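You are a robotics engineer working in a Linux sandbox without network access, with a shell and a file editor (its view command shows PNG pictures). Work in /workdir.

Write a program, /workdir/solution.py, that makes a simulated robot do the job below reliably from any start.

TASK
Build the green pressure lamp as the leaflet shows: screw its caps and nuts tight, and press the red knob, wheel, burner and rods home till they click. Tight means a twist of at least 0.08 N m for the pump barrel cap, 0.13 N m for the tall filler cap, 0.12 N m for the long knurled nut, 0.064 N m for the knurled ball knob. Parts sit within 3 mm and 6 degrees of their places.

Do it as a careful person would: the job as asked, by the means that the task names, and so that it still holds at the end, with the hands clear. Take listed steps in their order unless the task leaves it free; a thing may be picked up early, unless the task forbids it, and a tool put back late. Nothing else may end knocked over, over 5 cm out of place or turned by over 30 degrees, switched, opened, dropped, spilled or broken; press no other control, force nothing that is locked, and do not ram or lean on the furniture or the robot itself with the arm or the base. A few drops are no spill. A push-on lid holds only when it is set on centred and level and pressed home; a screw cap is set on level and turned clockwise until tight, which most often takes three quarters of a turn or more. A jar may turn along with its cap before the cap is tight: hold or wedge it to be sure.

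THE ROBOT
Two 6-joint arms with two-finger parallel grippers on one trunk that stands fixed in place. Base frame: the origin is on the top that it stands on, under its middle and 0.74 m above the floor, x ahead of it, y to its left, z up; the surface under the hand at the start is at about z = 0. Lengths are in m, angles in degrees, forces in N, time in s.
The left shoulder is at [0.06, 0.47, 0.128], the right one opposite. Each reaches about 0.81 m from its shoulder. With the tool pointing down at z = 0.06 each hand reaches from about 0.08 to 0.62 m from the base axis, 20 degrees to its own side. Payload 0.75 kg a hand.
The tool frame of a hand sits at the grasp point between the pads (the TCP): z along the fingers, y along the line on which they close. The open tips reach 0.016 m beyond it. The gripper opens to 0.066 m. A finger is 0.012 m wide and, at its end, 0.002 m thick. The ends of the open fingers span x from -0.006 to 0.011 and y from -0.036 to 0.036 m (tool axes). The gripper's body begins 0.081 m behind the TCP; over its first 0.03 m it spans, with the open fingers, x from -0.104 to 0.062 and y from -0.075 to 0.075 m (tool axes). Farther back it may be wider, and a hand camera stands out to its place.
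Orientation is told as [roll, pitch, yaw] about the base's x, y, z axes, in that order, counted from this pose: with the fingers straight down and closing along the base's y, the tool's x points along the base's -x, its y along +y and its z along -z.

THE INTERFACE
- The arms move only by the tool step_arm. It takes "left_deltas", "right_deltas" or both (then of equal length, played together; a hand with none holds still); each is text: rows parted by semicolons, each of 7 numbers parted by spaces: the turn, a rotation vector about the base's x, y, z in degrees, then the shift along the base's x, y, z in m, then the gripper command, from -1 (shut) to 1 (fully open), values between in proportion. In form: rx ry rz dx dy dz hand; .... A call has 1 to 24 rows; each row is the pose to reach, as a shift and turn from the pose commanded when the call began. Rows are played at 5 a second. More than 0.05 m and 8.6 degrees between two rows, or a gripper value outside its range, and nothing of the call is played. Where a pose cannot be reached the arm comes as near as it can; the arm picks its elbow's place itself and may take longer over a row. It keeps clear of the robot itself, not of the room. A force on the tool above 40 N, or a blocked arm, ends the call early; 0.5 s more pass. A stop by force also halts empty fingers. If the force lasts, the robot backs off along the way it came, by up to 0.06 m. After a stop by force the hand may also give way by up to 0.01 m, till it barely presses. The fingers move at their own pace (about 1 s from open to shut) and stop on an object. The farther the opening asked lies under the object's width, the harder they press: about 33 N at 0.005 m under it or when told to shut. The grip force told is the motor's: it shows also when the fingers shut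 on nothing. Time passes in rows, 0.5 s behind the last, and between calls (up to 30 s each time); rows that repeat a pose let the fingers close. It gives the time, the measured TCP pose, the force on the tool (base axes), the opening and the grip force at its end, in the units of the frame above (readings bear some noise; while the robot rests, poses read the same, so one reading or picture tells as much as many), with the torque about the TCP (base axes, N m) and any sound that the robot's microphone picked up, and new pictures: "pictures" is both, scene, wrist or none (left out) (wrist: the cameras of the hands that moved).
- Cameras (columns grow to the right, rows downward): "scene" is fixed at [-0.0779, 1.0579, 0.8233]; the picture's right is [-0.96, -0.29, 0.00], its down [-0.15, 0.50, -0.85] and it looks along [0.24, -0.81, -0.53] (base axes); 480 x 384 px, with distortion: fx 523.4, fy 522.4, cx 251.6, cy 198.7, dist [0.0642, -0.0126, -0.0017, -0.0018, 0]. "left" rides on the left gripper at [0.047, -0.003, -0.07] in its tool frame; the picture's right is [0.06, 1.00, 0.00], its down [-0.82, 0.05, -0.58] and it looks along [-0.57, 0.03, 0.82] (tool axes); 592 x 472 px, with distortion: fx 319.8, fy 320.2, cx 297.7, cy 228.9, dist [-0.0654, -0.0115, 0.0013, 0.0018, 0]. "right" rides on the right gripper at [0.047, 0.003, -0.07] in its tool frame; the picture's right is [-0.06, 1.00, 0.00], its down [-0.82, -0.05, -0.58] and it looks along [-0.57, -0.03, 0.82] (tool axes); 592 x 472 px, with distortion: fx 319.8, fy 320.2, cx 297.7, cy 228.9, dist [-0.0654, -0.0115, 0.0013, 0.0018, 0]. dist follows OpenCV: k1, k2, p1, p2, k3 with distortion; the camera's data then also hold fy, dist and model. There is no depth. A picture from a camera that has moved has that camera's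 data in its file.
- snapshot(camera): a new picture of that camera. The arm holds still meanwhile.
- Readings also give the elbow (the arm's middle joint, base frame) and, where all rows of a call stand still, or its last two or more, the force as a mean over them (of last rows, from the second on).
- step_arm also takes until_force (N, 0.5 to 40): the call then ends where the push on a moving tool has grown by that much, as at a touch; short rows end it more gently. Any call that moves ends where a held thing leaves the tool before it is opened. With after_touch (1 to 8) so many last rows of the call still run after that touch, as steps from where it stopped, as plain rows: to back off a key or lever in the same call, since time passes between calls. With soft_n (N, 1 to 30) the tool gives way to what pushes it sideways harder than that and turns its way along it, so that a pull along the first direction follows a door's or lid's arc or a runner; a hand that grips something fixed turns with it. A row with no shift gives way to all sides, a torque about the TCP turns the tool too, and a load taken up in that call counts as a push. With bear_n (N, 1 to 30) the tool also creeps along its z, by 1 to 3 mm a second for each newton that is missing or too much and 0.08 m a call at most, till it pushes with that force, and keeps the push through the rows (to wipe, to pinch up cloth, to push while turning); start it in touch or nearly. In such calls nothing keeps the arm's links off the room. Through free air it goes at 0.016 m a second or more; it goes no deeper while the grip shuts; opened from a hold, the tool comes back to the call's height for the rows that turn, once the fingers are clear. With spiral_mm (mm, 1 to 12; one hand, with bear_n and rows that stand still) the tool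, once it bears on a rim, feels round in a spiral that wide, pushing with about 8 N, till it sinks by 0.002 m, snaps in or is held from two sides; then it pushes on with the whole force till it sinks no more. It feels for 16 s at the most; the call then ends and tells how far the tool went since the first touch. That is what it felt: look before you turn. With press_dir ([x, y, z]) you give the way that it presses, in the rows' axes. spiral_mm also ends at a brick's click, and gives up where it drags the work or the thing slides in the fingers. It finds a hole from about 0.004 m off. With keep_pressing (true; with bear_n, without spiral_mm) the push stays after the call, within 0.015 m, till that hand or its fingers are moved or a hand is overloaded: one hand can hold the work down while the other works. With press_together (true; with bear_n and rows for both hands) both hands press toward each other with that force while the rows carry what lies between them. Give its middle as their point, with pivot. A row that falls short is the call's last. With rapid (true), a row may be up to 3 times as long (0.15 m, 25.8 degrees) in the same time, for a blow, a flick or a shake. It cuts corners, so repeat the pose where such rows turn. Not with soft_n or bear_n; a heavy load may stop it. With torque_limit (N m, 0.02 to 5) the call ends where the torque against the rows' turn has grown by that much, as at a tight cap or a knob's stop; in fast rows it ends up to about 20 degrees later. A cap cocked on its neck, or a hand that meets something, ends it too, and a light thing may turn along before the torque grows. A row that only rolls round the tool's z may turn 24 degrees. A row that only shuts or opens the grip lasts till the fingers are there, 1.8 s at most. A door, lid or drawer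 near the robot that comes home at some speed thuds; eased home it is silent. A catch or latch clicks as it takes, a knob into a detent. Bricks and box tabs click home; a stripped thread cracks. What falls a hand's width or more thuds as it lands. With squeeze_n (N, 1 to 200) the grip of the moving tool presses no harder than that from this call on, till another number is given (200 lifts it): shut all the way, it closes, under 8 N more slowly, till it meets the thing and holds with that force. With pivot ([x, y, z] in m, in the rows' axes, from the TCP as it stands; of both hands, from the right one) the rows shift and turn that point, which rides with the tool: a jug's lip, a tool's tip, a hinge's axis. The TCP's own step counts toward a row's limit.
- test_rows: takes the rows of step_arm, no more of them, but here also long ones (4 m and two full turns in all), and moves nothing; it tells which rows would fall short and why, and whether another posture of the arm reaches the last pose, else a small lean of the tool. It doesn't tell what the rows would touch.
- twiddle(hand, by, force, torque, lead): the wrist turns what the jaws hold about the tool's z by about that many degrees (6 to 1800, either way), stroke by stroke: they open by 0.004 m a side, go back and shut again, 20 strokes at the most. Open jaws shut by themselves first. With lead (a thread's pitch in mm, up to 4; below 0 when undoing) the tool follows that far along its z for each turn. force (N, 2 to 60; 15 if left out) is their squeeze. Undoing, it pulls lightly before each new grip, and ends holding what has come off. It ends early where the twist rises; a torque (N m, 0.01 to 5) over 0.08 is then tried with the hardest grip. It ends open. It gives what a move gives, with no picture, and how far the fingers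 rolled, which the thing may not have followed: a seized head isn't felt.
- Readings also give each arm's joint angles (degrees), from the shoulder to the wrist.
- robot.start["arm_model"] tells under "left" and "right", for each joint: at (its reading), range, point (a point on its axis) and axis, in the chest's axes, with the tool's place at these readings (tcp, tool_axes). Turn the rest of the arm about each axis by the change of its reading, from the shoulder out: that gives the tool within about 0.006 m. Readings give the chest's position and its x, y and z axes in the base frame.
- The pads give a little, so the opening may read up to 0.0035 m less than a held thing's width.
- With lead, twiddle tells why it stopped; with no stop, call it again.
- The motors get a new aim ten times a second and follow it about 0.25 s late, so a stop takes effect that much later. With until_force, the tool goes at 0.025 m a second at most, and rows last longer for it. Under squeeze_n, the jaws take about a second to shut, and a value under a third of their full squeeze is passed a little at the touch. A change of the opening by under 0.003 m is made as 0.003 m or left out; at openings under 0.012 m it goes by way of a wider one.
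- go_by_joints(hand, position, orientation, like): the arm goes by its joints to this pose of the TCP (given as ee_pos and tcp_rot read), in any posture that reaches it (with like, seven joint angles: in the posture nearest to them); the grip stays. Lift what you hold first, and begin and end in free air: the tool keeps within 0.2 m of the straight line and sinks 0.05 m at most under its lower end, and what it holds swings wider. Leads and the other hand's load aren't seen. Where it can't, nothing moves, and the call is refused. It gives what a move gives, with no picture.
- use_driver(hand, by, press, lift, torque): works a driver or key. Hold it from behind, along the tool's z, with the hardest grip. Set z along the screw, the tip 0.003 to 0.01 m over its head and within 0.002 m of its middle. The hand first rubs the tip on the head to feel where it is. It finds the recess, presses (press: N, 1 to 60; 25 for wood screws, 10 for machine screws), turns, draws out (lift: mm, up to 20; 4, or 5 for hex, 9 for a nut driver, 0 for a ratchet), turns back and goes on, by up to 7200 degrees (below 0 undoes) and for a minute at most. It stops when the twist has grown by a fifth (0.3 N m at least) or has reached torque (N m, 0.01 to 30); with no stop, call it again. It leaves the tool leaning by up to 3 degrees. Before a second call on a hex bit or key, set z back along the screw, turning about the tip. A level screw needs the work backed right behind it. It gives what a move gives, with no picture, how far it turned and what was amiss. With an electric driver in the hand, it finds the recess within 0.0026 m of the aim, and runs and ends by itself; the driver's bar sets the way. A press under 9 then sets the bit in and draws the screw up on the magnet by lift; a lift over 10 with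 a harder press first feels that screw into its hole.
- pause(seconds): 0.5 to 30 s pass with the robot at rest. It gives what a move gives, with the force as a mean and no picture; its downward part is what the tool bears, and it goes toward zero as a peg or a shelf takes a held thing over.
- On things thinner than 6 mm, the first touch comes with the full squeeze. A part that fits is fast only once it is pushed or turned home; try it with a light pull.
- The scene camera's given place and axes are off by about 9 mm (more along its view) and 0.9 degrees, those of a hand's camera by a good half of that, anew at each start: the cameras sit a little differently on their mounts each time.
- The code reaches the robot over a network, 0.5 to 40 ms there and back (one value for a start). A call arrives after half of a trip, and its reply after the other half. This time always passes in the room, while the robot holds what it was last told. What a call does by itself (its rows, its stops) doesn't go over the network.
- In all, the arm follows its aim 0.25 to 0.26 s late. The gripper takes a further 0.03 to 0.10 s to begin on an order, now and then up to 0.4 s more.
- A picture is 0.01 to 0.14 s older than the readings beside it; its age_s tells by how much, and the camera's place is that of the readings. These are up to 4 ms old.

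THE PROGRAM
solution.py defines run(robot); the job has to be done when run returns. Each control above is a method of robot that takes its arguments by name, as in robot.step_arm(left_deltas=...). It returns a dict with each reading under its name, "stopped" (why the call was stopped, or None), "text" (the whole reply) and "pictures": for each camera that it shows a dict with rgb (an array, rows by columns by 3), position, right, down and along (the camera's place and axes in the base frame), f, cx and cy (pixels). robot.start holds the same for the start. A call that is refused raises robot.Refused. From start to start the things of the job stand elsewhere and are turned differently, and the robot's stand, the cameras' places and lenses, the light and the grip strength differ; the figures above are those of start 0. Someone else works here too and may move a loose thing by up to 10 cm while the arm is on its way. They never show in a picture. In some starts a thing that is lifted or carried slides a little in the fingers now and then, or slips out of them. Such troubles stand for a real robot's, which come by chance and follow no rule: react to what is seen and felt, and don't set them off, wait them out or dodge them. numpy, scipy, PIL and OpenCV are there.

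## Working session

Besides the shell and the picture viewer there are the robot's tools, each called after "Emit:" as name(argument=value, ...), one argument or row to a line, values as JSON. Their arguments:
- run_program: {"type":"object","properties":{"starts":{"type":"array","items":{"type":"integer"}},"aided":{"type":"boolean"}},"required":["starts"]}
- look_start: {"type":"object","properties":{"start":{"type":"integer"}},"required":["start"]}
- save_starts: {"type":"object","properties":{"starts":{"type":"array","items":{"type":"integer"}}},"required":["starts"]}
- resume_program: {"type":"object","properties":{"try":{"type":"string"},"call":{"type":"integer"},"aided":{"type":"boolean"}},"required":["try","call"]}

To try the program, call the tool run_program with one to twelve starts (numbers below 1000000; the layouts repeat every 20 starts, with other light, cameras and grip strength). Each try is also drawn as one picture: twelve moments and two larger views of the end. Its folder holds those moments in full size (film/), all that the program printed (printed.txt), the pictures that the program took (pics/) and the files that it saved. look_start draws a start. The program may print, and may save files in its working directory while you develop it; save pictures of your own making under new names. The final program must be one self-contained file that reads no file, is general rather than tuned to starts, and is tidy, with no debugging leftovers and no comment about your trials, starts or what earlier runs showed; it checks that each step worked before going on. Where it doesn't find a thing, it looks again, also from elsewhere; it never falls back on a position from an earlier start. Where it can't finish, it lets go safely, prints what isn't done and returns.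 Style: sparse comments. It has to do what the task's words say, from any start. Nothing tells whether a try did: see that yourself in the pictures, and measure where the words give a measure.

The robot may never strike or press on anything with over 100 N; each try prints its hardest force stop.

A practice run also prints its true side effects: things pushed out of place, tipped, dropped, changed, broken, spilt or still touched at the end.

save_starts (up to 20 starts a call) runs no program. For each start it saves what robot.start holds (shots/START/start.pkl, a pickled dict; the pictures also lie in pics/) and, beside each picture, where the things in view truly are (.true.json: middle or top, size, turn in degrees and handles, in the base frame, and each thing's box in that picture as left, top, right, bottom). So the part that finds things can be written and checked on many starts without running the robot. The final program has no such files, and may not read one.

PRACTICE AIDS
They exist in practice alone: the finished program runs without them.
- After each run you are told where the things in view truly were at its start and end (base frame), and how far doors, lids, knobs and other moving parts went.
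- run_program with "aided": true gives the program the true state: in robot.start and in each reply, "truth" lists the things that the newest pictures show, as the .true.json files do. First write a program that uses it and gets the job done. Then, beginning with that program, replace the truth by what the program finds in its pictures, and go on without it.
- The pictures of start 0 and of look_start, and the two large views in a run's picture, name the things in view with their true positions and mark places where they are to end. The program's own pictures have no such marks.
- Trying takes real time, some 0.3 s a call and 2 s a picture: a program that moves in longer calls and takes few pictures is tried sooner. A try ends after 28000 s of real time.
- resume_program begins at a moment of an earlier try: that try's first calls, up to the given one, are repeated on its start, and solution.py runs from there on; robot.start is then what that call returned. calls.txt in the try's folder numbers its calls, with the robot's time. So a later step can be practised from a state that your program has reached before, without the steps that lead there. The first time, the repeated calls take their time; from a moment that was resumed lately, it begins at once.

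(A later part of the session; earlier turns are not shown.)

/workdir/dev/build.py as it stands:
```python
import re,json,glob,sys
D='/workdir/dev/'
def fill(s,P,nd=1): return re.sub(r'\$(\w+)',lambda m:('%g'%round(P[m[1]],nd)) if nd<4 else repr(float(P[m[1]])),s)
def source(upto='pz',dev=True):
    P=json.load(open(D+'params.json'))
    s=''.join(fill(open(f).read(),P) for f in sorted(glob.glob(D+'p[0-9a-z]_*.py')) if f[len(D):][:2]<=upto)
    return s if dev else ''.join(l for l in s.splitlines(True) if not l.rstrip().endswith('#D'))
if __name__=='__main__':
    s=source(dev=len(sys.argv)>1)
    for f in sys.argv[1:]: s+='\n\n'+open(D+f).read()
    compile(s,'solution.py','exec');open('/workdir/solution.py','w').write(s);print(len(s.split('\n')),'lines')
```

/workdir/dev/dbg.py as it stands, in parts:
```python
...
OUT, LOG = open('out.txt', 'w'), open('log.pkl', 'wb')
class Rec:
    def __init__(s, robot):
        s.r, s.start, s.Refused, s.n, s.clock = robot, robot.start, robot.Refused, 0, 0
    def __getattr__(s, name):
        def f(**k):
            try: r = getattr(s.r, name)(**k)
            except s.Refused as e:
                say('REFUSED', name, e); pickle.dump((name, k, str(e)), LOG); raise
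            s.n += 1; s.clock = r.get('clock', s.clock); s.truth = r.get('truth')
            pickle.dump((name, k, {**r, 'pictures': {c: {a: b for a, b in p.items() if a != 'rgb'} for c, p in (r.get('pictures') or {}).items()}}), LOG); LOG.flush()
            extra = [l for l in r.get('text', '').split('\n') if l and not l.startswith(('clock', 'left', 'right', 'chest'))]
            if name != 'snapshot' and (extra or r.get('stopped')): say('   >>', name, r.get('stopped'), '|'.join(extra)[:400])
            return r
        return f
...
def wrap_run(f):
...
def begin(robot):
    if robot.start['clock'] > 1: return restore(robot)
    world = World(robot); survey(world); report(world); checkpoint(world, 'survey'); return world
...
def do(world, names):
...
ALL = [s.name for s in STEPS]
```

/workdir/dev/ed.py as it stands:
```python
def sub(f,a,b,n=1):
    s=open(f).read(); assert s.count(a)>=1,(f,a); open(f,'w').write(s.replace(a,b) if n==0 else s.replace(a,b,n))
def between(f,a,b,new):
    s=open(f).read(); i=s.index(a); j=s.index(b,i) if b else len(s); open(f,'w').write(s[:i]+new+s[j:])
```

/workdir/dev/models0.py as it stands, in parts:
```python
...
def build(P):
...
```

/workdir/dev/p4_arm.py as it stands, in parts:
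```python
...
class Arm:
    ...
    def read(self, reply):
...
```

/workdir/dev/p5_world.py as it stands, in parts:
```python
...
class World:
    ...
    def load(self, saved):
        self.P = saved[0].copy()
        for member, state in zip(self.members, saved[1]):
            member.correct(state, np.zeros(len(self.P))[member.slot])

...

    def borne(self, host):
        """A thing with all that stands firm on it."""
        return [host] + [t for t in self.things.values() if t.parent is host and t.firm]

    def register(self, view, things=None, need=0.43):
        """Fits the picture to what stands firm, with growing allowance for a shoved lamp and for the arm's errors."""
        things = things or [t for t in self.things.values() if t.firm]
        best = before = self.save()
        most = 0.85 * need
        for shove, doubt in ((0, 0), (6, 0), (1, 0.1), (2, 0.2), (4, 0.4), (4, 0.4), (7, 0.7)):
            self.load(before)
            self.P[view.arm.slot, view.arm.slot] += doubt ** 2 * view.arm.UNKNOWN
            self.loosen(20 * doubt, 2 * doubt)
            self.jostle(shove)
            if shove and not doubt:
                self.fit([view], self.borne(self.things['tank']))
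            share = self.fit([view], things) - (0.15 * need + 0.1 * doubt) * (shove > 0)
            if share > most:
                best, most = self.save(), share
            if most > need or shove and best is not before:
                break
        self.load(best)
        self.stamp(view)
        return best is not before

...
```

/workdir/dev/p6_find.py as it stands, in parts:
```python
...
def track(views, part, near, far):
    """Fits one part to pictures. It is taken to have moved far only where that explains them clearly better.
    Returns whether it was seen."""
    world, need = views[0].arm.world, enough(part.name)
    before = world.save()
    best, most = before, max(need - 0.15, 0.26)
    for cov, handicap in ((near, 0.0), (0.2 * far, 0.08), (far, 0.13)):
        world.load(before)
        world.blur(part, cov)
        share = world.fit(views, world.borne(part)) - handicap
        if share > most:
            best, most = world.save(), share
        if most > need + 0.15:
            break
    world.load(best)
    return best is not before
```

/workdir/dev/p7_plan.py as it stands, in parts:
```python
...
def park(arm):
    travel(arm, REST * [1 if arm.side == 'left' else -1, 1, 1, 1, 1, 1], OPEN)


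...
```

```bash
cd /workdir/dev; sed -i 's/def borne(self, host)/def stack(self, host)/; s/self\.borne(/self.stack(/; s/world\.borne(/world.stack(/' p5_world.py p6_find.py; python - <<'E'
import build,json
print(build.fill(open('p2_models.py').read(),json.load(open('params.json'))))
E
cat p1_shapes.py | sed -n 1,70p
```

```text
# ---------------------------------------------------------------- the kit
# The board's frame: z = 0 on the table, the tank's seat at x = y = 0. A part's frame sits at its foot.

BOARD_TOP = 12.0
BOSSES = [(sx * 42, sy * 42) for sx, sy in ((1, -1), (-1, -1), (1, 1), (-1, 1))]
ROD_RACK = [(4, 385), (-29, 340), (-62, 385), (-95, 340)]
BURNER_RACK, STRAINER_RACK, PEG = (-5, -170), (-10, -375), (-85, -130)


def tube(outer, inner, top, x, y):
    return Lathe(BRASS, [(outer, 56), (outer, top), (inner, top, HOLE), (0, top)], (x, y, 0))


def can(stuff, radius, height, hole=0.0):
    return [Lathe(stuff, [(0, 0), (radius, 0), (radius, height), *[(hole, height, HOLE)] * (hole > 0), (0, height)])]


def bore(stuff, radius, height, x, y):
    return Lathe(stuff, [(radius, height), (radius, 0)], (x, y, 0))


SHAPES = {
    'board': [box(WOOD, 29.6, 0, 11.5, BOARD_TOP, 318.7, 819),
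              *holder(*BURNER_RACK, 6.3), *holder(-10, -255, 3.4), *holder(-10, -315, 8),
              *holder(*STRAINER_RACK, 8.1), *[shape for at in ROD_RACK for shape in holder(*at, 3.7)],
              Lathe(BLOCK, [(5.4, 12), (5.4, 22.3), (0, 22.3)], (*PEG, 0)),
              *[box(BLOCK, *86 * heading(a * DEG)[:2], 12, 23.4, 14.3, 33.1, a) for a in (0, 120, -120)],
              *[box(BLOCK, x, y + side * 0.205 * length, 12, 22, length, 4.2)
                for x, y, length in ((110, 330, 127), (110, 175, 119), (-55, 262, 60)) for side in (-1, 1)]],
    'tank': [Lathe(GREEN, [(78.1, 0), (78.1, 52), (77.2, 57.6), (75.6, 60.6), (34, 61.2), (34, 68.7), (0, 68.7)]),
             tube(8.8, 5.9, 123.1, 0, 0), tube(5.8, 3.1, 126, -27, 0),
             tube(11.2, 8.1, 79.7, 0, 58), tube(9.9, 7.4, 76, 0, -58),
             Lathe(BRASS, [(7.5, 56), (7.5, 76), (3.3, 76, STEEL), (3.3, 84), (0, 84)], (-58, 0, 0))],
    'plunger': [Lathe(ANY, [(0, 0), (7.5, 0), (7.5, 7), (3, 7, STEEL), (3, 33, BRASS),
                            (7.2, 33), (7.2, 36.1), (3, 36.1, STEEL), (3, 64.6), (0, 64.6)])],
    'pump cap': can(BRASS, 13.5, 14.1, 3.5),
    'knob': can(RED, 9.8, 14.5),
    'strainer': [Lathe(BRASS, [(0, 0), (7.3, 0), (7.3, 13), (10.4, 13), (10.4, 20.1),
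                               (7.4, 20.1, ANY), (0, 20.1)])],
    'wheel': can(DARK, 14.1, 12.8),
    'filler cap': can(BRASS, 14.5, 21.1),
    'collar': [Lathe(ANY, [(38.2, 0), (40.1, 0), (40.1, 45.8, STEEL), (38.2, 45.8, ANY), (38.2, 0)])],
    'plate': [Lathe(MATT, [(9.7, 0), (67, 0), (67, 2.5), (53, 2.5), (53, 8.4), (50.7, 8.4),
                            (50.7, 2.5), (9.7, 2.5), (9.7, 0)], holes=[(-27, 0, 6.7)]),
              bore(MATT, 6.7, 2.5, -27, 0),
              *[Lathe(MATT, [(6.1, 2.5), (6.1, 12.8), (2.9, 12.8, ANY), (0, 12.8)], (*at, 0))
                for at in BOSSES]],
    'baffle': [Lathe(BRASS, [(9.6, 0), (36.9, 0), (36.9, 1.1), (12.9, 2.8), (12.9, 10.6),
                             (9.6, 10.6), (9.6, 0)], holes=[(-27, 0, 6.7)]),
               bore(BRASS, 6.7, 2.4, -27, 0)],
    'generator': [Lathe(BRASS, [(0, 0), (2.9, 0), (2.9, 11.6), (5.2, 11.6), (5.2, 12.9), (2.9, 12.9),
                                (2.9, 76.8), (1.2, 81.9), (0, 81.9)])],
    'nut': [Lathe(BRASS, [(0, 0, HOLE), (6, 0, BRASS), (10.3, 0), (10.3, 30), (3.3, 30, HOLE), (0, 30)])],
    'burner': [Lathe(BRASS, [(0, 0), (5.8, 0), (5.8, 10.7), (7.9, 10.7), (7.9, 13.8), (5.8, 13.8),
                             (5.8, 89.4 + 2)]),
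               Lathe(STEEL, [(2.9, 96.3 - 2), (2.9, 156.7), (0, 156.7)]),
               box(BRASS, -14, 0, 89.4, 96.3, 42.4, 15.1),
               Lathe(BRASS, [(0, -25.8), (2.9, -25.8), (2.9, 25.8), (0, 25.8)], (0, 0, 92.7), Y),
               Lathe(BRASS, [(0, 78.5), (8.2, 78.5), (8.2, 89.4 + 1)], (-27, 0, 0)),
               *[Lathe(WHITE, [(0, 44.6), (5, 46.1), (8.6, 50), (10.6, 56), (10.9, 69), (8.9, 75),
                               (2.9, 78.6, BRASS), (2.9, 92.7)], (0, side * 26.1, 0)) for side in (-1, 1)]],
    'rod': [Lathe(STEEL, [(0, 0), (3, 0), (3, 81.8), (5.3, 81.8), (5.3, 84.8), (2.3, 84.8),
                          (2.3, 90.9), (0.8, 93.8), (0, 93.8)])],
    'globe': [Lathe(GLASS, [(46.5, 0), (49.2, 0), (49.2, 99), (46.5, 99), (46.5, 0)])],
    'ring': [Lathe(MATT, [(50.8, 0), (66.9, 0), (66.9, 2.7), (52.9, 2.7), (52.9, 9.8), (50.8, 9.8),
                           (50.8, 0)], holes=[(*at, 3.3) for at in BOSSES]),
             *[bore(MATT, 3.3, 2.7, *at) for at in BOSSES]],
    'hood': [Lathe(GREEN, [(0, 0), (44, 0), (44, 8), (65.4, 8), (65.4, 8.6), (26, 24.6), (26, 47.6),
                           (29, 47.6), (29, 48.3), (8.4, 52.7), (3.9, 52.7, HOLE), (0, 52.7)])],
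    'ball': [Lathe(BRASS, [(0, 0), (7.4, 0), (10.8, 4), (12.6, 11), (12, 17.5), (8, 22.3), (0, 22.3)])],
}
PARTS = ('plunger', 'pump cap', 'knob', 'strainer', 'wheel', 'filler cap', 'collar', 'plate', 'baffle', 'generator',
         'nut', 'burner', 'rod 1', 'rod 2', 'rod 3', 'rod 4', 'globe', 'ring', 'hood', 'ball')
REVERSIBLE = ('collar', 'globe')
LARGE = ('collar', 'plate', 'baffle', 'burner', 'globe', 'ring', 'hood')
HOMES = {'plate': spot(110, 175, 22), 'ring': spot(110, 330, 22), 'baffle': spot(-55, 262, 22),
         'generator': spot(-10, -255, 16), 'plunger': spot(-10, -315, 12), 'strainer': spot(*STRAINER_RACK, 14),
         'burner': spot(*BURNER_RACK, 15), **{f'rod {k + 1}': spot(*at, 12) for k, at in enumerate(ROD_RACK)}}
ZONES = {'collar': ((-140, 110), (30, 220)), 'globe': ((60, -240), (180, -20)), 'hood': ((60, -400), (180, -280)),
         'burner': ((-70, -215), (40, -105)),
         **dict.fromkeys(('pump cap', 'knob', 'strainer', 'wheel', 'filler cap', 'nut', 'ball'), ((-235, -410), (120, 20)))}


def finger(side):
    """One finger in the tool's axes, as if shut: its blade, and the shoulder and carriage behind that."""
    blade = [(8.7, -0.1, 15.3), (-1.6, -0.1, 15.3), (8.7, 0.7, 15.3), (-1.6, 0.7, 15.3),
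             (20.2, 5.5, -40), (20.2, 24.1, -40), (-21.4, 5.5, -40), (-21.4, 24.1, -40)]
    shoulder = itertools.product((-24, 24.5), (7, 28), (-41, -82))
    return [Hull(FINGER, np.array(blade) * [1, side, 1]), Hull(FINGER, np.array(list(shoulder)) * [1, side, 1])]


FINGERS = {side: finger(side) for side in (-1, 1)}
HAND = [box(BODY, 0, 0, -112, -72, 50, 152), box(BODY, -64, 0, -150, -80, 82, 50),
        box(BODY, 44, 0, -98, -66, 38, 26), box(BODY, 0, 0, -235, -112, 66, 66)]
FOREARM = [box(BODY, 0, 0, -30, 320, 56, 70)]


# ---------------------------------------------------------------- shapes (given in millimetres)

GREY, WOOD, BLOCK, GREEN, BRASS, DARK, RED, STEEL, WHITE, GLASS, HOLE, FINGER, MATT, BODY, ANY = range(15)


class Lathe:
    """A surface of revolution. A third number in a (radius, height) pair sets the stuff from there on."""

    def __init__(self, stuff, profile, at=(0, 0, 0), axis=Z, holes=()):
        self.stuff = np.array([(stuff := p[2] if len(p) > 2 else stuff) for p in profile])
        self.r, self.z = np.array([p[:2] for p in profile], float).T * MM
        self.T = frame(np.array(at) * MM, swing(Z, unit(np.array(axis, float))))
        self.holes = np.array(holes, float).reshape(-1, 3) * MM
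        self.dr, self.dz = np.diff(self.r), np.diff(self.z)
        bend = np.abs(wrap(np.diff(np.arctan2(self.dz, self.dr))))
        sharp = np.r_[True, (bend > 40 * DEG) | (np.diff(self.stuff[:-1]) != 0), True]
        self.rims = np.flatnonzero(sharp & (self.r > 0.5 * MM))
        self.folds = np.flatnonzero(~sharp)
        self.middle = apply(self.T, Z * (self.z.min() + self.z.max()) / 2)
        self.size = np.hypot(self.r.max(), np.ptp(self.z) / 2)

    def points(self, tags):
        k, a = tags.T
        r, z = (np.interp(k, np.arange(len(v)), v) for v in (self.r, self.z))
        return apply(self.T, np.c_[r * np.cos(a), r * np.sin(a), z])

    def cloud(self, pitch):
        rings = [k + j / n for k, length in enumerate(np.hypot(self.dr, self.dz))
                 for n in [int(length / pitch + 0.999)] for j in range(n)] + [len(self.dr)]
        counts = 1 + (6.3 * np.interp(rings, np.arange(len(self.r)), self.r) / pitch + 0.5).astype(int)
        return self.points(np.array([(k, 2 * np.pi * j / n) for k, n in zip(rings, counts) for j in range(n)]))

    def edges(self, eye, pitch):
        """Tags and tangents of points on the rims and on the outline as seen from eye."""
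        eye = apply(inv(self.T), eye)
        far, toward = np.hypot(eye[0], eye[1]) + 1e-9, np.arctan2(eye[1], eye[0])
        flat = np.abs(self.dz) < 1e-9
        graze = (self.r[:-1] * self.dz + (eye[2] - self.z[:-1]) * self.dr) / (far * np.where(flat, 1e-12, self.dz))
        graze = np.arccos(np.clip(graze, -1, 1))
        tags, ways = [np.zeros((0, 2))], [np.zeros((0, 3))]
        for k in (*self.rims, *self.folds):
            a = np.linspace(-np.pi, np.pi, max(10, int(6.3 * self.r[k] / pitch)), endpoint=False)
            if k in self.folds:
                facing = [(np.abs(a) < graze[j]) == (self.dz[j] > -1e-9) for j in (k - 1, k)]
                a = a[facing[0] != facing[1]]
            a = a + toward
            tags.append(np.c_[np.full(len(a), k), a])
            ways.append(np.c_[-np.sin(a), np.cos(a), 0 * a])
        for k in np.flatnonzero((graze > 0) & (graze < np.pi)):
            n = int(np.hypot(self.dr[k], self.dz[k]) / pitch + 0.6)
            for a in (toward - graze[k], toward + graze[k]):
                tags.append(np.c_[k + (np.arange(n) + 0.5) / max(n, 1), np.full(n, a)])
                ways.append(np.tile(unit(self.dr[k] * heading(a) + self.dz[k] * Z), (n, 1)))
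        return np.vstack(tags), np.vstack(ways) @ self.T[:3, :3].T

    def hit(self, eye, rays):
        o, d = apply(inv(self.T), eye), rays @ self.T[:3, :3]
        flat = np.abs(self.dz) < 1e-9
        slope = self.dr / np.where(flat, 1, self.dz)
        r0, dz = self.r[:-1] + slope * (o[2] - self.z[:-1]), d[:, 2:]
        across, ahead = 1 - dz ** 2, d[:, :2] @ o[:2, None]
        a, b = across - (slope * dz) ** 2, ahead - r0 * slope * dz
        with np.errstate(all='ignore'):
            root = np.sqrt(b * b - a * (o[:2] @ o[:2] - r0 ** 2))
            t = np.where(flat, (self.z[:-1] - o[2]) / dz, np.stack([(-b - root) / a, (-b + root) / a]))
            r = np.sqrt(o[:2] @ o[:2] + 2 * t * ahead + t * t * across)
            s = np.where(flat, (r - self.r[:-1]) / self.dr, (o[2] + t * dz - self.z[:-1]) / self.dz)
            t = np.where((s >= 0) & (s <= 1) & (t > 0), t, np.inf)
            for x, y, radius in self.holes:
```

```bash
cd /workdir/dev; cat > exp9.py <<'E'
TRIES = 6
LIMIT = 2700
def run(robot):
    world = begin(robot)
    do(world, ALL)
    for a in world.arms: park(a)
run = wrap_run(run)
E
python - <<'E'
from ed import *
sub('dbg.py',"""        def f(**k):
            try:""","""        def f(**k):
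            if s.clock > LIMIT: raise TimeUp()
            try:""")
sub('dbg.py',"class Rec:","LIMIT = 1e9\nclass TimeUp(Exception): pass\nclass Rec:")
E
(OMP_NUM_THREADS=1 timeout 500 python t_job.py 3 > /tmp/j1.txt 2>&1 &) ; OMP_NUM_THREADS=1 timeout 500 python t_job.py 6; cat /tmp/j1.txt; python build.py dbg.py exp9.py
```

```text
START 6 74s rod 1[l6.1]
2249 lines
```

```bash
cat /tmp/j1.txt
```

```text
START 3 76s rod 2[l1.9 r3.2]
```

Emit:
run_program(
  starts=[40,41,42,43,44,45,46,48,49,50,53,54],
  aided=true,
)

```text
start 40: the program ran to its end; ended at 2471 s after 2134 calls; force stops 0; side effects: none; picture: runs/015_start40/film.png
truly, at the start (base frame, m): leather-cupped plunger middle [0.3, -0.345, 0.045], turned -90.0 degrees; fuel strainer middle [0.265, -0.359, 0.023], turned 176.0 degrees; perforated collar middle [0.229, 0.117, 0.035], turned 16.0 degrees; burner plate middle [0.42, 0.145, 0.029], turned -90.0 degrees; brass heat baffle middle [0.255, 0.232, 0.027], turned -90.0 degrees; straight generator middle [0.3, -0.285, 0.057], turned -90.0 degrees; clean glass globe middle [0.43, -0.2, 0.062], turned -90.0 degrees; frame top ring middle [0.42, 0.3, 0.027], turned -90.0 degrees; green enamel hood middle [0.471, -0.37, 0.039], turned 122.0 degrees; pump barrel cap middle [0.263, -0.3, 0.019], turned 107.0 degrees; red pump knob middle [0.356, -0.407, 0.02], turned 177.0 degrees; tall filler cap middle [0.207, -0.263, 0.023], turned -112.0 degrees; black valve handwheel middle [0.225, -0.415, 0.019], turned -90.0 degrees; long knurled nut middle [0.154, -0.115, 0.011], turned -84.0 degrees; twin-mantle burner middle [0.324, -0.168, 0.032], turned -130.0 degrees; frame rod middle [0.215, 0.31, 0.059], turned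 -90.0 degrees
truly, at the end (base frame, m): perforated collar middle [0.309, -0.034, 0.099], turned 84.0 degrees; burner plate middle [0.309, -0.033, 0.128], turned -96.0 degrees; brass heat baffle middle [0.309, -0.033, 0.13], turned -99.0 degrees; straight generator middle [0.282, -0.03, 0.169], turned -172.0 degrees; clean glass globe middle [0.31, -0.032, 0.18], turned -106.0 degrees; frame top ring middle [0.308, -0.035, 0.215], turned 174.0 degrees; green enamel hood middle [0.31, -0.03, 0.256], turned 101.0 degrees; pump barrel cap middle [0.302, -0.091, 0.087], turned -112.0 degrees; red pump knob middle [0.302, -0.091, 0.106], turned 142.0 degrees; tall filler cap middle [0.315, 0.025, 0.092], turned 169.0 degrees; black valve handwheel middle [0.251, -0.026, 0.095], turned -37.0 degrees; long knurled nut middle [0.282, -0.03, 0.142], turned -71.0 degrees; twin-mantle burner middle [0.295, -0.031, 0.204], turned -100.0 degrees; frame rod middle [0.272, 0.013, 0.172], turned -36.0 degrees; frame rod middle [0.355, 0.004, 0.172], turned -39.0 degrees; frame rod middle [0.262, -0.07, 0.172], turned -28.0 degrees
hood: the right arm cannot reach that far
hood: the hood is not where it was
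hood: the hood is nowhere to be seen
hood: the hood is nowhere to be seen
hood: the hood is nowhere to be seen
hood: the hood is nowhere to be seen

start 41: the program ran to its end; ended at 2148 s after 2030 calls; force stops 0; side effects: none; picture: runs/015_start41/film.png
truly, at the start (base frame, m): leather-cupped plunger middle [0.35, -0.345, 0.045], turned -90.0 degrees; fuel strainer middle [0.35, -0.405, 0.025], turned -90.0 degrees; perforated collar middle [0.305, 0.125, 0.035], turned -90.0 degrees; burner plate middle [0.47, 0.145, 0.029], turned -90.0 degrees; brass heat baffle middle [0.305, 0.232, 0.027], turned -90.0 degrees; straight generator middle [0.35, -0.285, 0.057], turned -90.0 degrees; clean glass globe middle [0.473, -0.206, 0.062], turned -166.0 degrees; frame top ring middle [0.47, 0.3, 0.027], turned -90.0 degrees; green enamel hood middle [0.471, -0.414, 0.039], turned 93.0 degrees; pump barrel cap middle [0.275, -0.313, 0.019], turned -90.0 degrees; red pump knob middle [0.421, -0.319, 0.02], turned 91.0 degrees; tall filler cap middle [0.275, -0.262, 0.023], turned -90.0 degrees; black valve handwheel middle [0.275, -0.415, 0.019], turned -90.0 degrees; long knurled nut middle [0.179, -0.156, 0.01], turned 109.0 degrees; twin-mantle burner middle [0.342, -0.2, 0.094], turned -90.0 degrees; frame rod middle [0.265, 0.31, 0.059], turned -90.0 degrees
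truly, at the end (base frame, m): perforated collar middle [0.354, -0.031, 0.099], turned -22.0 degrees; burner plate middle [0.353, -0.03, 0.128], turned -99.0 degrees; brass heat baffle middle [0.353, -0.03, 0.13], turned -99.0 degrees; straight generator middle [0.326, -0.026, 0.169], turned -115.0 degrees; clean glass globe middle [0.354, -0.029, 0.175], turned -115.0 degrees; frame top ring middle [0.352, -0.031, 0.215], turned 171.0 degrees; green enamel hood middle [0.354, -0.029, 0.244], turned -139.0 degrees; pump barrel cap middle [0.344, -0.087, 0.087], turned -140.0 degrees; red pump knob middle [0.344, -0.087, 0.106], turned 99.0 degrees; black valve handwheel middle [0.296, -0.021, 0.095], turned 79.0 degrees; long knurled nut middle [0.327, -0.026, 0.142], turned -11.0 degrees; twin-mantle burner middle [0.34, -0.028, 0.204], turned -100.0 degrees; frame rod middle [0.318, 0.018, 0.172], turned -40.0 degrees; frame rod middle [0.305, -0.065, 0.172], turned -12.0 degrees; frame rod middle [0.388, -0.078, 0.172], turned -41.0 degrees; knurled ball knob middle [0.353, -0.03, 0.283], turned -42.0 degrees

start 42: the program ran to its end; ended at 2324 s after 2137 calls; force stops 0; side effects: none; picture: runs/015_start42/film.png
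truly, at the start (base frame, m): leather-cupped plunger middle [0.35, -0.345, 0.045], turned -90.0 degrees; fuel strainer middle [0.372, -0.381, 0.023], turned 123.0 degrees; perforated collar middle [0.305, 0.125, 0.035], turned -90.0 degrees; burner plate middle [0.47, 0.145, 0.029], turned -90.0 degrees; brass heat baffle middle [0.305, 0.232, 0.027], turned -90.0 degrees; straight generator middle [0.35, -0.285, 0.057], turned -90.0 degrees; clean glass globe middle [0.48, -0.2, 0.062], turned -90.0 degrees; frame top ring middle [0.47, 0.3, 0.027], turned -90.0 degrees; green enamel hood middle [0.52, -0.361, 0.039], turned -82.0 degrees; pump barrel cap middle [0.407, -0.287, 0.019], turned -81.0 degrees; red pump knob middle [0.275, -0.364, 0.02], turned -90.0 degrees; tall filler cap middle [0.289, -0.268, 0.023], turned -95.0 degrees; black valve handwheel middle [0.275, -0.415, 0.019], turned -90.0 degrees; long knurled nut middle [0.193, -0.188, 0.011], turned 12.0 degrees; twin-mantle burner middle [0.316, -0.148, 0.032], turned 87.0 degrees; frame rod middle [0.265, 0.31, 0.059], turned -90.0 degrees
truly, at the end (base frame, m): perforated collar middle [0.362, -0.026, 0.099], turned -18.0 degrees; burner plate middle [0.362, -0.026, 0.128], turned -95.0 degrees; brass heat baffle middle [0.362, -0.025, 0.13], turned -96.0 degrees; straight generator middle [0.335, -0.022, 0.169], turned -137.0 degrees; clean glass globe middle [0.362, -0.026, 0.175], turned -36.0 degrees; frame top ring middle [0.363, -0.025, 0.215], turned 175.0 degrees; green enamel hood middle [0.362, -0.025, 0.244], turned -78.0 degrees; pump barrel cap middle [0.356, -0.083, 0.087], turned -53.0 degrees; red pump knob middle [0.356, -0.083, 0.106], turned -143.0 degrees; tall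 filler cap middle [0.367, 0.033, 0.092], turned 11.0 degrees; black valve handwheel middle [0.304, -0.019, 0.095], turned 68.0 degrees; long knurled nut middle [0.335, -0.022, 0.142], turned -158.0 degrees; twin-mantle burner middle [0.349, -0.021, 0.205], turned -107.0 degrees; frame rod middle [0.324, 0.02, 0.172], turned -34.0 degrees; frame rod middle [0.408, 0.012, 0.172], turned -36.0 degrees; frame rod middle [0.316, -0.064, 0.172], turned -17.0 degrees
knob: the knob is not where it was
ring: the left arm was stopped
ball: the fingers do not get round the ball
ball: the fingers do not get round the ball

start 43: the program ran to its end; ended at 2716 s after 1844 calls; force stops 5, the hardest at 44 N; side effects: gl fount tipped; gl globe is still touched; picture: runs/015_start43/film.png
truly, at the start (base frame, m): leather-cupped plunger middle [0.3, -0.345, 0.045], turned -90.0 degrees; fuel strainer middle [0.342, -0.364, 0.023], turned 93.0 degrees; perforated collar middle [0.227, 0.125, 0.035], turned 1.0 degrees; burner plate middle [0.42, 0.145, 0.029], turned -90.0 degrees; brass heat baffle middle [0.255, 0.232, 0.027], turned -90.0 degrees; straight generator middle [0.3, -0.285, 0.057], turned -90.0 degrees; clean glass globe middle [0.461, -0.076, 0.062], turned 14.0 degrees; frame top ring middle [0.42, 0.3, 0.027], turned -90.0 degrees; green enamel hood middle [0.459, -0.369, 0.039], turned 20.0 degrees; pump barrel cap middle [0.225, -0.313, 0.019], turned -90.0 degrees; red pump knob middle [0.225, -0.364, 0.02], turned -90.0 degrees; tall filler cap middle [0.225, -0.262, 0.023], turned -90.0 degrees; black valve handwheel middle [0.247, -0.415, 0.019], turned 28.0 degrees; long knurled nut middle [0.127, -0.26, 0.011], turned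 41.0 degrees; twin-mantle burner middle [0.29, -0.166, 0.032], turned 67.0 degrees; frame rod middle [0.215, 0.31, 0.059], turned -90.0 degrees
truly, at the end (base frame, m): perforated collar middle [0.519, -0.01, 0.08], turned -164.0 degrees; burner plate middle [0.522, -0.038, 0.073], turned 16.0 degrees; clean glass globe middle [0.145, -0.372, 0.168], turned -46.0 degrees; frame top ring middle [0.42, 0.3, 0.027], turned -90.0 degrees; green enamel hood middle [0.459, -0.369, 0.039], turned 21.0 degrees; tall filler cap middle [0.472, -0.016, 0.113], turned 146.0 degrees; black valve handwheel middle [0.484, 0.002, 0.034], turned -168.0 degrees; long knurled nut middle [0.508, -0.048, 0.047], turned 12.0 degrees; twin-mantle burner middle [0.523, -0.109, 0.043], turned 16.0 degrees; frame rod middle [0.438, -0.102, 0.016], turned -163.0 degrees; frame rod middle [0.519, -0.095, 0.119], turned -14.0 degrees; frame rod middle [0.432, -0.177, 0.016], turned -51.0 degrees; frame rod middle [0.58, -0.078, 0.067], turned -40.0 degrees; knurled ball knob middle [0.158, -0.056, 0.012], turned 19.0 degrees; green t-shirt middle [0.41, 0.516, 0.035], its own corners (two of the hem, then the upper outer ends) [[0.415, 0.597, 0.002], [0.433, 0.521, 0.001], [0.312, 0.5, 0.001], [0.483, 0.577, 0.003]], the middle of its top edge [0.357, 0.424, 0.002], 17% lying open; inner flame cap middle [0.195, 0.662, 0.021], turned -90.0 degrees
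rod 2: the rod 2 does not click
rod 2: the rod 2 does not click
globe: the globe has slipped out
globe: the globe is nowhere to be seen

start 44: the program ran to its end; ended at 1769 s after 1695 calls; force stops 0; side effects: none; picture: runs/015_start44/film.png
truly, at the start (base frame, m): leather-cupped plunger middle [0.35, -0.395, 0.045], turned -90.0 degrees; fuel strainer middle [0.382, -0.301, 0.023], turned 48.0 degrees; perforated collar middle [0.25, 0.07, 0.035], turned -153.0 degrees; burner plate middle [0.47, 0.095, 0.029], turned -90.0 degrees; brass heat baffle middle [0.305, 0.182, 0.027], turned -90.0 degrees; straight generator middle [0.35, -0.335, 0.057], turned -90.0 degrees; clean glass globe middle [0.48, -0.25, 0.062], turned -90.0 degrees; frame top ring middle [0.47, 0.25, 0.027], turned -90.0 degrees; green enamel hood middle [0.5, -0.405, 0.039], turned -94.0 degrees; pump barrel cap middle [0.275, -0.363, 0.019], turned -90.0 degrees; red pump knob middle [0.275, -0.414, 0.02], turned -90.0 degrees; tall filler cap middle [0.311, -0.308, 0.023], turned -176.0 degrees; black valve handwheel middle [0.275, -0.465, 0.019], turned -90.0 degrees; long knurled nut middle [0.241, -0.114, 0.022], turned 142.0 degrees; twin-mantle burner middle [0.359, -0.214, 0.034], turned 115.0 degrees; frame rod middle [0.265, 0.26, 0.059], turned -90.0 degrees
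truly, at the end (base frame, m): perforated collar middle [0.354, -0.08, 0.099], turned -160.0 degrees; burner plate middle [0.353, -0.081, 0.128], turned -98.0 degrees; brass heat baffle middle [0.353, -0.08, 0.13], turned -98.0 degrees; straight generator middle [0.326, -0.077, 0.169], turned -143.0 degrees; clean glass globe middle [0.353, -0.082, 0.175], turned -23.0 degrees; frame top ring middle [0.323, 0.087, 0.017], turned -42.0 degrees; green enamel hood middle [0.5, -0.405, 0.039], turned -94.0 degrees; pump barrel cap middle [0.345, -0.138, 0.087], turned -128.0 degrees; red pump knob middle [0.345, -0.138, 0.106], turned -156.0 degrees; tall filler cap middle [0.36, -0.023, 0.092], turned -14.0 degrees; black valve handwheel middle [0.295, -0.073, 0.095], turned 112.0 degrees; long knurled nut middle [0.326, -0.077, 0.142], turned -94.0 degrees; twin-mantle burner middle [0.34, -0.078, 0.204], turned -98.0 degrees; frame rod middle [0.317, -0.033, 0.172], turned -52.0 degrees; frame rod middle [0.4, -0.045, 0.172], turned -70.0 degrees; frame rod middle [0.305, -0.117, 0.172], turned 6.0 degrees
ring: no grasp serves for the ring
ring: no grasp serves for the ring
ring: no grasp serves for the ring
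ring: no grasp serves for the ring

start 45: the program ran to its end; ended at 1284 s after 1245 calls; force stops 0; side effects: none; picture: runs/015_start45/film.png
truly, at the start (base frame, m): leather-cupped plunger middle [0.3, -0.345, 0.045], turned -90.0 degrees; fuel strainer middle [0.312, -0.43, 0.023], turned 78.0 degrees; perforated collar middle [0.255, 0.125, 0.035], turned -90.0 degrees; burner plate middle [0.42, 0.145, 0.029], turned -90.0 degrees; brass heat baffle middle [0.255, 0.232, 0.027], turned -90.0 degrees; straight generator middle [0.3, -0.285, 0.057], turned -90.0 degrees; clean glass globe middle [0.457, -0.1, 0.062], turned 100.0 degrees; frame top ring middle [0.42, 0.3, 0.027], turned -90.0 degrees; green enamel hood middle [0.461, -0.369, 0.039], turned 62.0 degrees; pump barrel cap middle [0.218, -0.362, 0.019], turned -145.0 degrees; red pump knob middle [0.266, -0.354, 0.02], turned -35.0 degrees; tall filler cap middle [0.225, -0.262, 0.023], turned -90.0 degrees; black valve handwheel middle [0.225, -0.415, 0.019], turned -90.0 degrees; long knurled nut middle [0.125, -0.139, 0.011], turned 122.0 degrees; twin-mantle burner middle [0.331, -0.164, 0.032], turned 54.0 degrees; frame rod middle [0.248, 0.355, 0.059], turned -90.0 degrees
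truly, at the end (base frame, m): perforated collar middle [0.311, -0.035, 0.099], turned -15.0 degrees; burner plate middle [0.312, -0.035, 0.128], turned -105.0 degrees; brass heat baffle middle [0.311, -0.034, 0.13], turned -105.0 degrees; straight generator middle [0.285, -0.028, 0.169], turned -136.0 degrees; clean glass globe middle [0.457, -0.1, 0.062], turned 100.0 degrees; frame top ring middle [0.42, 0.3, 0.027], turned -90.0 degrees; green enamel hood middle [0.461, -0.369, 0.039], turned 62.0 degrees; pump barrel cap middle [0.297, -0.09, 0.087], turned 123.0 degrees; red pump knob middle [0.297, -0.09, 0.106], turned -139.0 degrees; tall filler cap middle [0.325, 0.022, 0.092], turned -173.0 degrees; black valve handwheel middle [0.255, -0.02, 0.095], turned -132.0 degrees; long knurled nut middle [0.285, -0.027, 0.142], turned -95.0 degrees; twin-mantle burner middle [0.298, -0.03, 0.204], turned -106.0 degrees; frame rod middle [0.215, 0.31, 0.059], turned -90.0 degrees; frame rod middle [0.248, 0.355, 0.059], turned -90.0 degrees; frame rod middle [0.281, 0.31, 0.059], turned -90.0 degrees
rod 1: the rod 1 does not click
rod 1: the rod 1 is not where it was
rod 1: no grasp serves for the rod 1
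rod 1: no grasp serves for the rod 1
rod 1: no grasp serves for the rod 1

start 46: the program ran to its end; ended at 1312 s after 1224 calls; force stops 0; side effects: none; picture: runs/015_start46/film.png
truly, at the start (base frame, m): leather-cupped plunger middle [0.35, -0.345, 0.045], turned -90.0 degrees; fuel strainer middle [0.316, -0.334, 0.023], turned -81.0 degrees; perforated collar middle [0.26, 0.127, 0.035], turned 24.0 degrees; burner plate middle [0.47, 0.145, 0.029], turned -90.0 degrees; brass heat baffle middle [0.305, 0.232, 0.027], turned -90.0 degrees; straight generator middle [0.35, -0.285, 0.057], turned -90.0 degrees; clean glass globe middle [0.504, -0.192, 0.062], turned 9.0 degrees; frame top ring middle [0.47, 0.3, 0.027], turned -90.0 degrees; green enamel hood middle [0.47, -0.355, 0.039], turned -90.0 degrees; pump barrel cap middle [0.275, -0.313, 0.019], turned -90.0 degrees; red pump knob middle [0.275, -0.364, 0.02], turned -90.0 degrees; tall filler cap middle [0.275, -0.262, 0.023], turned -90.0 degrees; black valve handwheel middle [0.286, -0.418, 0.019], turned -123.0 degrees; long knurled nut middle [0.176, -0.284, 0.011], turned -22.0 degrees; twin-mantle burner middle [0.31, -0.201, 0.032], turned -175.0 degrees; frame rod middle [0.265, 0.31, 0.059], turned -90.0 degrees
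truly, at the end (base frame, m): perforated collar middle [0.362, -0.035, 0.099], turned 95.0 degrees; burner plate middle [0.362, -0.035, 0.128], turned -102.0 degrees; brass heat baffle middle [0.361, -0.035, 0.13], turned -103.0 degrees; straight generator middle [0.335, -0.029, 0.169], turned -149.0 degrees; clean glass globe middle [0.504, -0.192, 0.062], turned 9.0 degrees; frame top ring middle [0.47, 0.3, 0.027], turned -90.0 degrees; green enamel hood middle [0.47, -0.355, 0.039], turned -90.0 degrees; pump barrel cap middle [0.349, -0.091, 0.087], turned -163.0 degrees; red pump knob middle [0.349, -0.091, 0.106], turned -132.0 degrees; tall filler cap middle [0.374, 0.022, 0.092], turned 96.0 degrees; black valve handwheel middle [0.305, -0.022, 0.095], turned 39.0 degrees; long knurled nut middle [0.335, -0.029, 0.142], turned -117.0 degrees; twin-mantle burner middle [0.348, -0.033, 0.204], turned -95.0 degrees; frame rod middle [0.298, 0.355, 0.059], turned -90.0 degrees; frame rod middle [0.331, 0.31, 0.059], turned -90.0 degrees; frame rod middle [0.573, -0.067, 0.004], turned -36.0 degrees
rod 1: the rod 1 is not where it was
rod 1: no grasp serves for the rod 1
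rod 1: no grasp serves for the rod 1
rod 1: no grasp serves for the rod 1
rod 1: no grasp serves for the rod 1

start 48: the program ran to its end; ended at 722 s after 683 calls; force stops 0; side effects: none; picture: runs/015_start48/film.png
truly, at the start (base frame, m): leather-cupped plunger middle [0.3, -0.345, 0.045], turned -90.0 degrees; fuel strainer middle [0.275, -0.421, 0.023], turned 33.0 degrees; perforated collar middle [0.255, 0.125, 0.035], turned -90.0 degrees; burner plate middle [0.42, 0.145, 0.029], turned -90.0 degrees; brass heat baffle middle [0.255, 0.232, 0.027], turned -90.0 degrees; straight generator middle [0.3, -0.285, 0.057], turned -90.0 degrees; clean glass globe middle [0.412, -0.188, 0.062], turned 102.0 degrees; frame top ring middle [0.42, 0.3, 0.027], turned -90.0 degrees; green enamel hood middle [0.445, -0.379, 0.039], turned -155.0 degrees; pump barrel cap middle [0.264, -0.362, 0.019], turned 2.0 degrees; red pump knob middle [0.244, -0.313, 0.02], turned 135.0 degrees; tall filler cap middle [0.225, -0.262, 0.023], turned -90.0 degrees; black valve handwheel middle [0.225, -0.415, 0.019], turned -90.0 degrees; long knurled nut middle [0.196, -0.208, 0.022], turned -170.0 degrees; twin-mantle burner middle [0.292, -0.2, 0.094], turned -90.0 degrees; frame rod middle [0.215, 0.31, 0.059], turned -90.0 degrees
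truly, at the end (base frame, m): perforated collar middle [0.313, -0.025, 0.099], turned -9.0 degrees; burner plate middle [0.42, 0.145, 0.029], turned -90.0 degrees; brass heat baffle middle [0.255, 0.232, 0.027], turned -90.0 degrees; straight generator middle [0.3, -0.285, 0.057], turned -90.0 degrees; clean glass globe middle [0.429, -0.124, 0.062], turned 106.0 degrees; frame top ring middle [0.42, 0.3, 0.027], turned -90.0 degrees; green enamel hood middle [0.445, -0.379, 0.039], turned -155.0 degrees; pump barrel cap middle [0.304, -0.082, 0.087], turned -82.0 degrees; red pump knob middle [0.304, -0.082, 0.106], turned 63.0 degrees; tall filler cap middle [0.323, 0.033, 0.092], turned -117.0 degrees; black valve handwheel middle [0.256, -0.015, 0.095], turned -100.0 degrees; long knurled nut middle [0.196, -0.208, 0.022], turned -170.0 degrees; twin-mantle burner middle [0.292, -0.2, 0.094], turned -90.0 degrees; frame rod middle [0.248, 0.355, 0.059], turned -90.0 degrees; frame rod middle [0.281, 0.31, 0.059], turned -90.0 degrees; frame rod middle [0.314, 0.355, 0.059], turned -90.0 degrees
plate: the plate is not where it was
plate: no grasp serves for the plate
plate: no grasp serves for the plate
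plate: no grasp serves for the plate
plate: no grasp serves for the plate
plate: no grasp serves for the plate

start 49: the program ran to its end; ended at 2264 s after 2330 calls; force stops 1, the hardest at 40 N; side effects: none; picture: runs/015_start49/film.png
truly, at the start (base frame, m): leather-cupped plunger middle [0.3, -0.345, 0.045], turned -90.0 degrees; fuel strainer middle [0.236, -0.368, 0.023], turned 166.0 degrees; perforated collar middle [0.255, 0.125, 0.035], turned -90.0 degrees; burner plate middle [0.42, 0.145, 0.029], turned -90.0 degrees; brass heat baffle middle [0.255, 0.232, 0.027], turned -90.0 degrees; straight generator middle [0.3, -0.285, 0.057], turned -90.0 degrees; clean glass globe middle [0.4, -0.204, 0.062], turned 178.0 degrees; frame top ring middle [0.42, 0.3, 0.027], turned -90.0 degrees; green enamel hood middle [0.463, -0.368, 0.039], turned 67.0 degrees; pump barrel cap middle [0.225, -0.313, 0.019], turned -90.0 degrees; red pump knob middle [0.266, -0.31, 0.02], turned 107.0 degrees; tall filler cap middle [0.343, -0.3, 0.023], turned -153.0 degrees; black valve handwheel middle [0.225, -0.415, 0.019], turned -90.0 degrees; long knurled nut middle [0.132, -0.097, 0.011], turned 47.0 degrees; twin-mantle burner middle [0.283, -0.215, 0.032], turned -115.0 degrees; frame rod middle [0.215, 0.31, 0.059], turned -90.0 degrees
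truly, at the end (base frame, m): perforated collar middle [0.311, -0.035, 0.099], turned -8.0 degrees; burner plate middle [0.31, -0.035, 0.128], turned -110.0 degrees; brass heat baffle middle [0.31, -0.034, 0.13], turned -110.0 degrees; clean glass globe middle [0.311, -0.035, 0.175], turned 149.0 degrees; frame top ring middle [0.31, -0.035, 0.215], turned 160.0 degrees; green enamel hood middle [0.311, -0.035, 0.244], turned -176.0 degrees; pump barrel cap middle [0.29, -0.088, 0.087], turned -156.0 degrees; red pump knob middle [0.29, -0.088, 0.106], turned 42.0 degrees; tall filler cap middle [0.33, 0.021, 0.092], turned 148.0 degrees; black valve handwheel middle [0.256, -0.014, 0.095], turned -156.0 degrees; long knurled nut middle [0.285, -0.024, 0.142], turned 14.0 degrees; twin-mantle burner middle [0.298, -0.029, 0.204], turned -113.0 degrees; frame rod middle [0.286, 0.019, 0.172], turned -28.0 degrees; frame rod middle [0.256, -0.059, 0.172], turned -36.0 degrees; frame rod middle [0.335, -0.089, 0.172], turned -88.0 degrees; knurled ball knob middle [0.459, 0.1, 0.024], turned -152.0 degrees
rod 1: the rod 1 does not click
hood: the right arm was stopped on its way
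ball: the ball does not go on
ball: the ball does not go on
ball: the ball does not go on
ball: the ball does not go on
ball: the ball is not where it was
ball: the ball is not where it was

start 50: the program ran to its end; ended at 1501 s after 1393 calls; force stops 1, the hardest at 41 N; side effects: none; picture: runs/015_start50/film.png
truly, at the start (base frame, m): leather-cupped plunger middle [0.3, -0.345, 0.045], turned -90.0 degrees; fuel strainer middle [0.268, -0.391, 0.023], turned 115.0 degrees; perforated collar middle [0.265, 0.135, 0.035], turned -179.0 degrees; burner plate middle [0.42, 0.145, 0.029], turned -90.0 degrees; brass heat baffle middle [0.255, 0.232, 0.027], turned -90.0 degrees; straight generator middle [0.3, -0.285, 0.057], turned -90.0 degrees; clean glass globe middle [0.456, -0.151, 0.062], turned -84.0 degrees; frame top ring middle [0.42, 0.3, 0.027], turned -90.0 degrees; green enamel hood middle [0.404, -0.409, 0.039], turned 96.0 degrees; pump barrel cap middle [0.225, -0.313, 0.019], turned -90.0 degrees; red pump knob middle [0.225, -0.364, 0.02], turned -90.0 degrees; tall filler cap middle [0.405, -0.286, 0.023], turned -43.0 degrees; black valve handwheel middle [0.225, -0.415, 0.019], turned -90.0 degrees; long knurled nut middle [0.147, -0.199, 0.011], turned -26.0 degrees; twin-mantle burner middle [0.264, -0.196, 0.032], turned -158.0 degrees; frame rod middle [0.215, 0.31, 0.059], turned -90.0 degrees
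truly, at the end (base frame, m): perforated collar middle [0.293, -0.022, 0.105], turned -48.0 degrees; burner plate middle [0.294, -0.023, 0.135], turned -45.0 degrees; brass heat baffle middle [0.294, -0.023, 0.136], turned -46.0 degrees; straight generator middle [0.276, -0.045, 0.175], turned -98.0 degrees; clean glass globe middle [0.456, -0.151, 0.062], turned -84.0 degrees; frame top ring middle [0.42, 0.3, 0.027], turned -90.0 degrees; green enamel hood middle [0.404, -0.409, 0.039], turned 96.0 degrees; pump barrel cap middle [0.332, -0.062, 0.089], turned -166.0 degrees; red pump knob middle [0.333, -0.063, 0.107], turned -73.0 degrees; black valve handwheel middle [0.25, -0.061, 0.1], turned -77.0 degrees; long knurled nut middle [0.275, -0.043, 0.148], turned -51.0 degrees; twin-mantle burner middle [0.288, -0.038, 0.21], turned -45.0 degrees; frame rod middle [0.215, 0.31, 0.059], turned -90.0 degrees; frame rod middle [0.248, 0.355, 0.059], turned -90.0 degrees; frame rod middle [0.261, -0.04, 0.14], turned 154.0 degrees; frame rod middle [0.355, -0.027, 0.176], turned -48.0 degrees
rod 2: the left arm was stopped
rod 2: the rod 2 is not where it was
rod 2: the rod 2 is not where it was
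rod 2: no grasp serves for the rod 2
rod 2: no grasp serves for the rod 2
rod 2: no grasp serves for the rod 2

start 53: the program ran to its end; ended at 2205 s after 2058 calls; force stops 0; side effects: none; picture: runs/015_start53/film.png
truly, at the start (base frame, m): leather-cupped plunger middle [0.35, -0.345, 0.045], turned -90.0 degrees; fuel strainer middle [0.35, -0.405, 0.025], turned -90.0 degrees; perforated collar middle [0.268, 0.134, 0.035], turned 80.0 degrees; burner plate middle [0.47, 0.145, 0.029], turned -90.0 degrees; brass heat baffle middle [0.305, 0.232, 0.027], turned -90.0 degrees; straight generator middle [0.35, -0.285, 0.057], turned -90.0 degrees; clean glass globe middle [0.48, -0.2, 0.062], turned -90.0 degrees; frame top ring middle [0.47, 0.3, 0.027], turned -90.0 degrees; green enamel hood middle [0.484, -0.366, 0.039], turned -9.0 degrees; pump barrel cap middle [0.275, -0.313, 0.019], turned -90.0 degrees; red pump knob middle [0.382, -0.274, 0.02], turned 33.0 degrees; tall filler cap middle [0.275, -0.262, 0.023], turned -90.0 degrees; black valve handwheel middle [0.293, -0.419, 0.019], turned -109.0 degrees; long knurled nut middle [0.203, -0.16, 0.01], turned -175.0 degrees; twin-mantle burner middle [0.319, -0.188, 0.032], turned 124.0 degrees; frame rod middle [0.265, 0.31, 0.059], turned -90.0 degrees
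truly, at the end (base frame, m): perforated collar middle [0.355, -0.03, 0.099], turned 129.0 degrees; burner plate middle [0.354, -0.03, 0.128], turned -114.0 degrees; brass heat baffle middle [0.354, -0.03, 0.13], turned -115.0 degrees; clean glass globe middle [0.353, -0.03, 0.175], turned -108.0 degrees; frame top ring middle [0.354, -0.031, 0.215], turned 156.0 degrees; green enamel hood middle [0.353, -0.03, 0.244], turned -38.0 degrees; pump barrel cap middle [0.331, -0.082, 0.087], turned -174.0 degrees; red pump knob middle [0.331, -0.083, 0.106], turned -74.0 degrees; tall filler cap middle [0.377, 0.024, 0.092], turned 176.0 degrees; black valve handwheel middle [0.301, -0.006, 0.095], turned -42.0 degrees; long knurled nut middle [0.329, -0.018, 0.142], turned 123.0 degrees; twin-mantle burner middle [0.341, -0.026, 0.204], turned -106.0 degrees; frame rod middle [0.333, 0.026, 0.172], turned -45.0 degrees; frame rod middle [0.41, -0.008, 0.172], turned -39.0 degrees; frame rod middle [0.299, -0.051, 0.172], turned -33.0 degrees; frame rod middle [0.376, -0.085, 0.172], turned 40.0 degrees
wheel: the wheel is not where it was

start 54: the program ran to its end; ended at 2264 s after 2128 calls; force stops 1, the hardest at 45 N; side effects: none; picture: runs/015_start54/film.png
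truly, at the start (base frame, m): leather-cupped plunger middle [0.35, -0.395, 0.045], turned -90.0 degrees; fuel strainer middle [0.35, -0.455, 0.025], turned -90.0 degrees; perforated collar middle [0.293, 0.068, 0.035], turned -162.0 degrees; burner plate middle [0.47, 0.095, 0.029], turned -90.0 degrees; brass heat baffle middle [0.305, 0.182, 0.027], turned -90.0 degrees; straight generator middle [0.35, -0.335, 0.057], turned -90.0 degrees; clean glass globe middle [0.502, -0.273, 0.062], turned 149.0 degrees; frame top ring middle [0.47, 0.25, 0.027], turned -90.0 degrees; green enamel hood middle [0.451, -0.436, 0.039], turned 170.0 degrees; pump barrel cap middle [0.275, -0.363, 0.019], turned -90.0 degrees; red pump knob middle [0.356, -0.305, 0.02], turned 75.0 degrees; tall filler cap middle [0.275, -0.312, 0.023], turned -90.0 degrees; black valve handwheel middle [0.297, -0.462, 0.019], turned 28.0 degrees; long knurled nut middle [0.191, -0.27, 0.011], turned 119.0 degrees; twin-mantle burner middle [0.319, -0.23, 0.032], turned 106.0 degrees; frame rod middle [0.265, 0.26, 0.059], turned -90.0 degrees
truly, at the end (base frame, m): perforated collar middle [0.358, -0.082, 0.099], turned -157.0 degrees; burner plate middle [0.357, -0.083, 0.128], turned -102.0 degrees; brass heat baffle middle [0.357, -0.083, 0.13], turned -103.0 degrees; clean glass globe middle [0.355, -0.083, 0.175], turned -153.0 degrees; frame top ring middle [0.355, -0.083, 0.215], turned 168.0 degrees; green enamel hood middle [0.354, -0.083, 0.244], turned 109.0 degrees; pump barrel cap middle [0.345, -0.139, 0.087], turned -141.0 degrees; red pump knob middle [0.345, -0.139, 0.106], turned -179.0 degrees; tall filler cap middle [0.37, -0.026, 0.092], turned -171.0 degrees;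 black valve handwheel middle [0.301, -0.07, 0.095], turned -73.0 degrees; long knurled nut middle [0.331, -0.076, 0.142], turned -132.0 degrees; twin-mantle burner middle [0.351, -0.085, 0.204], turned 103.0 degrees; frame rod middle [0.324, -0.033, 0.172], turned -58.0 degrees; frame rod middle [0.406, -0.05, 0.172], turned -40.0 degrees; frame rod middle [0.307, -0.115, 0.172], turned -19.0 degrees; frame rod middle [0.389, -0.132, 0.172], turned 1.0 degrees
rod 2: the left arm was stopped
```

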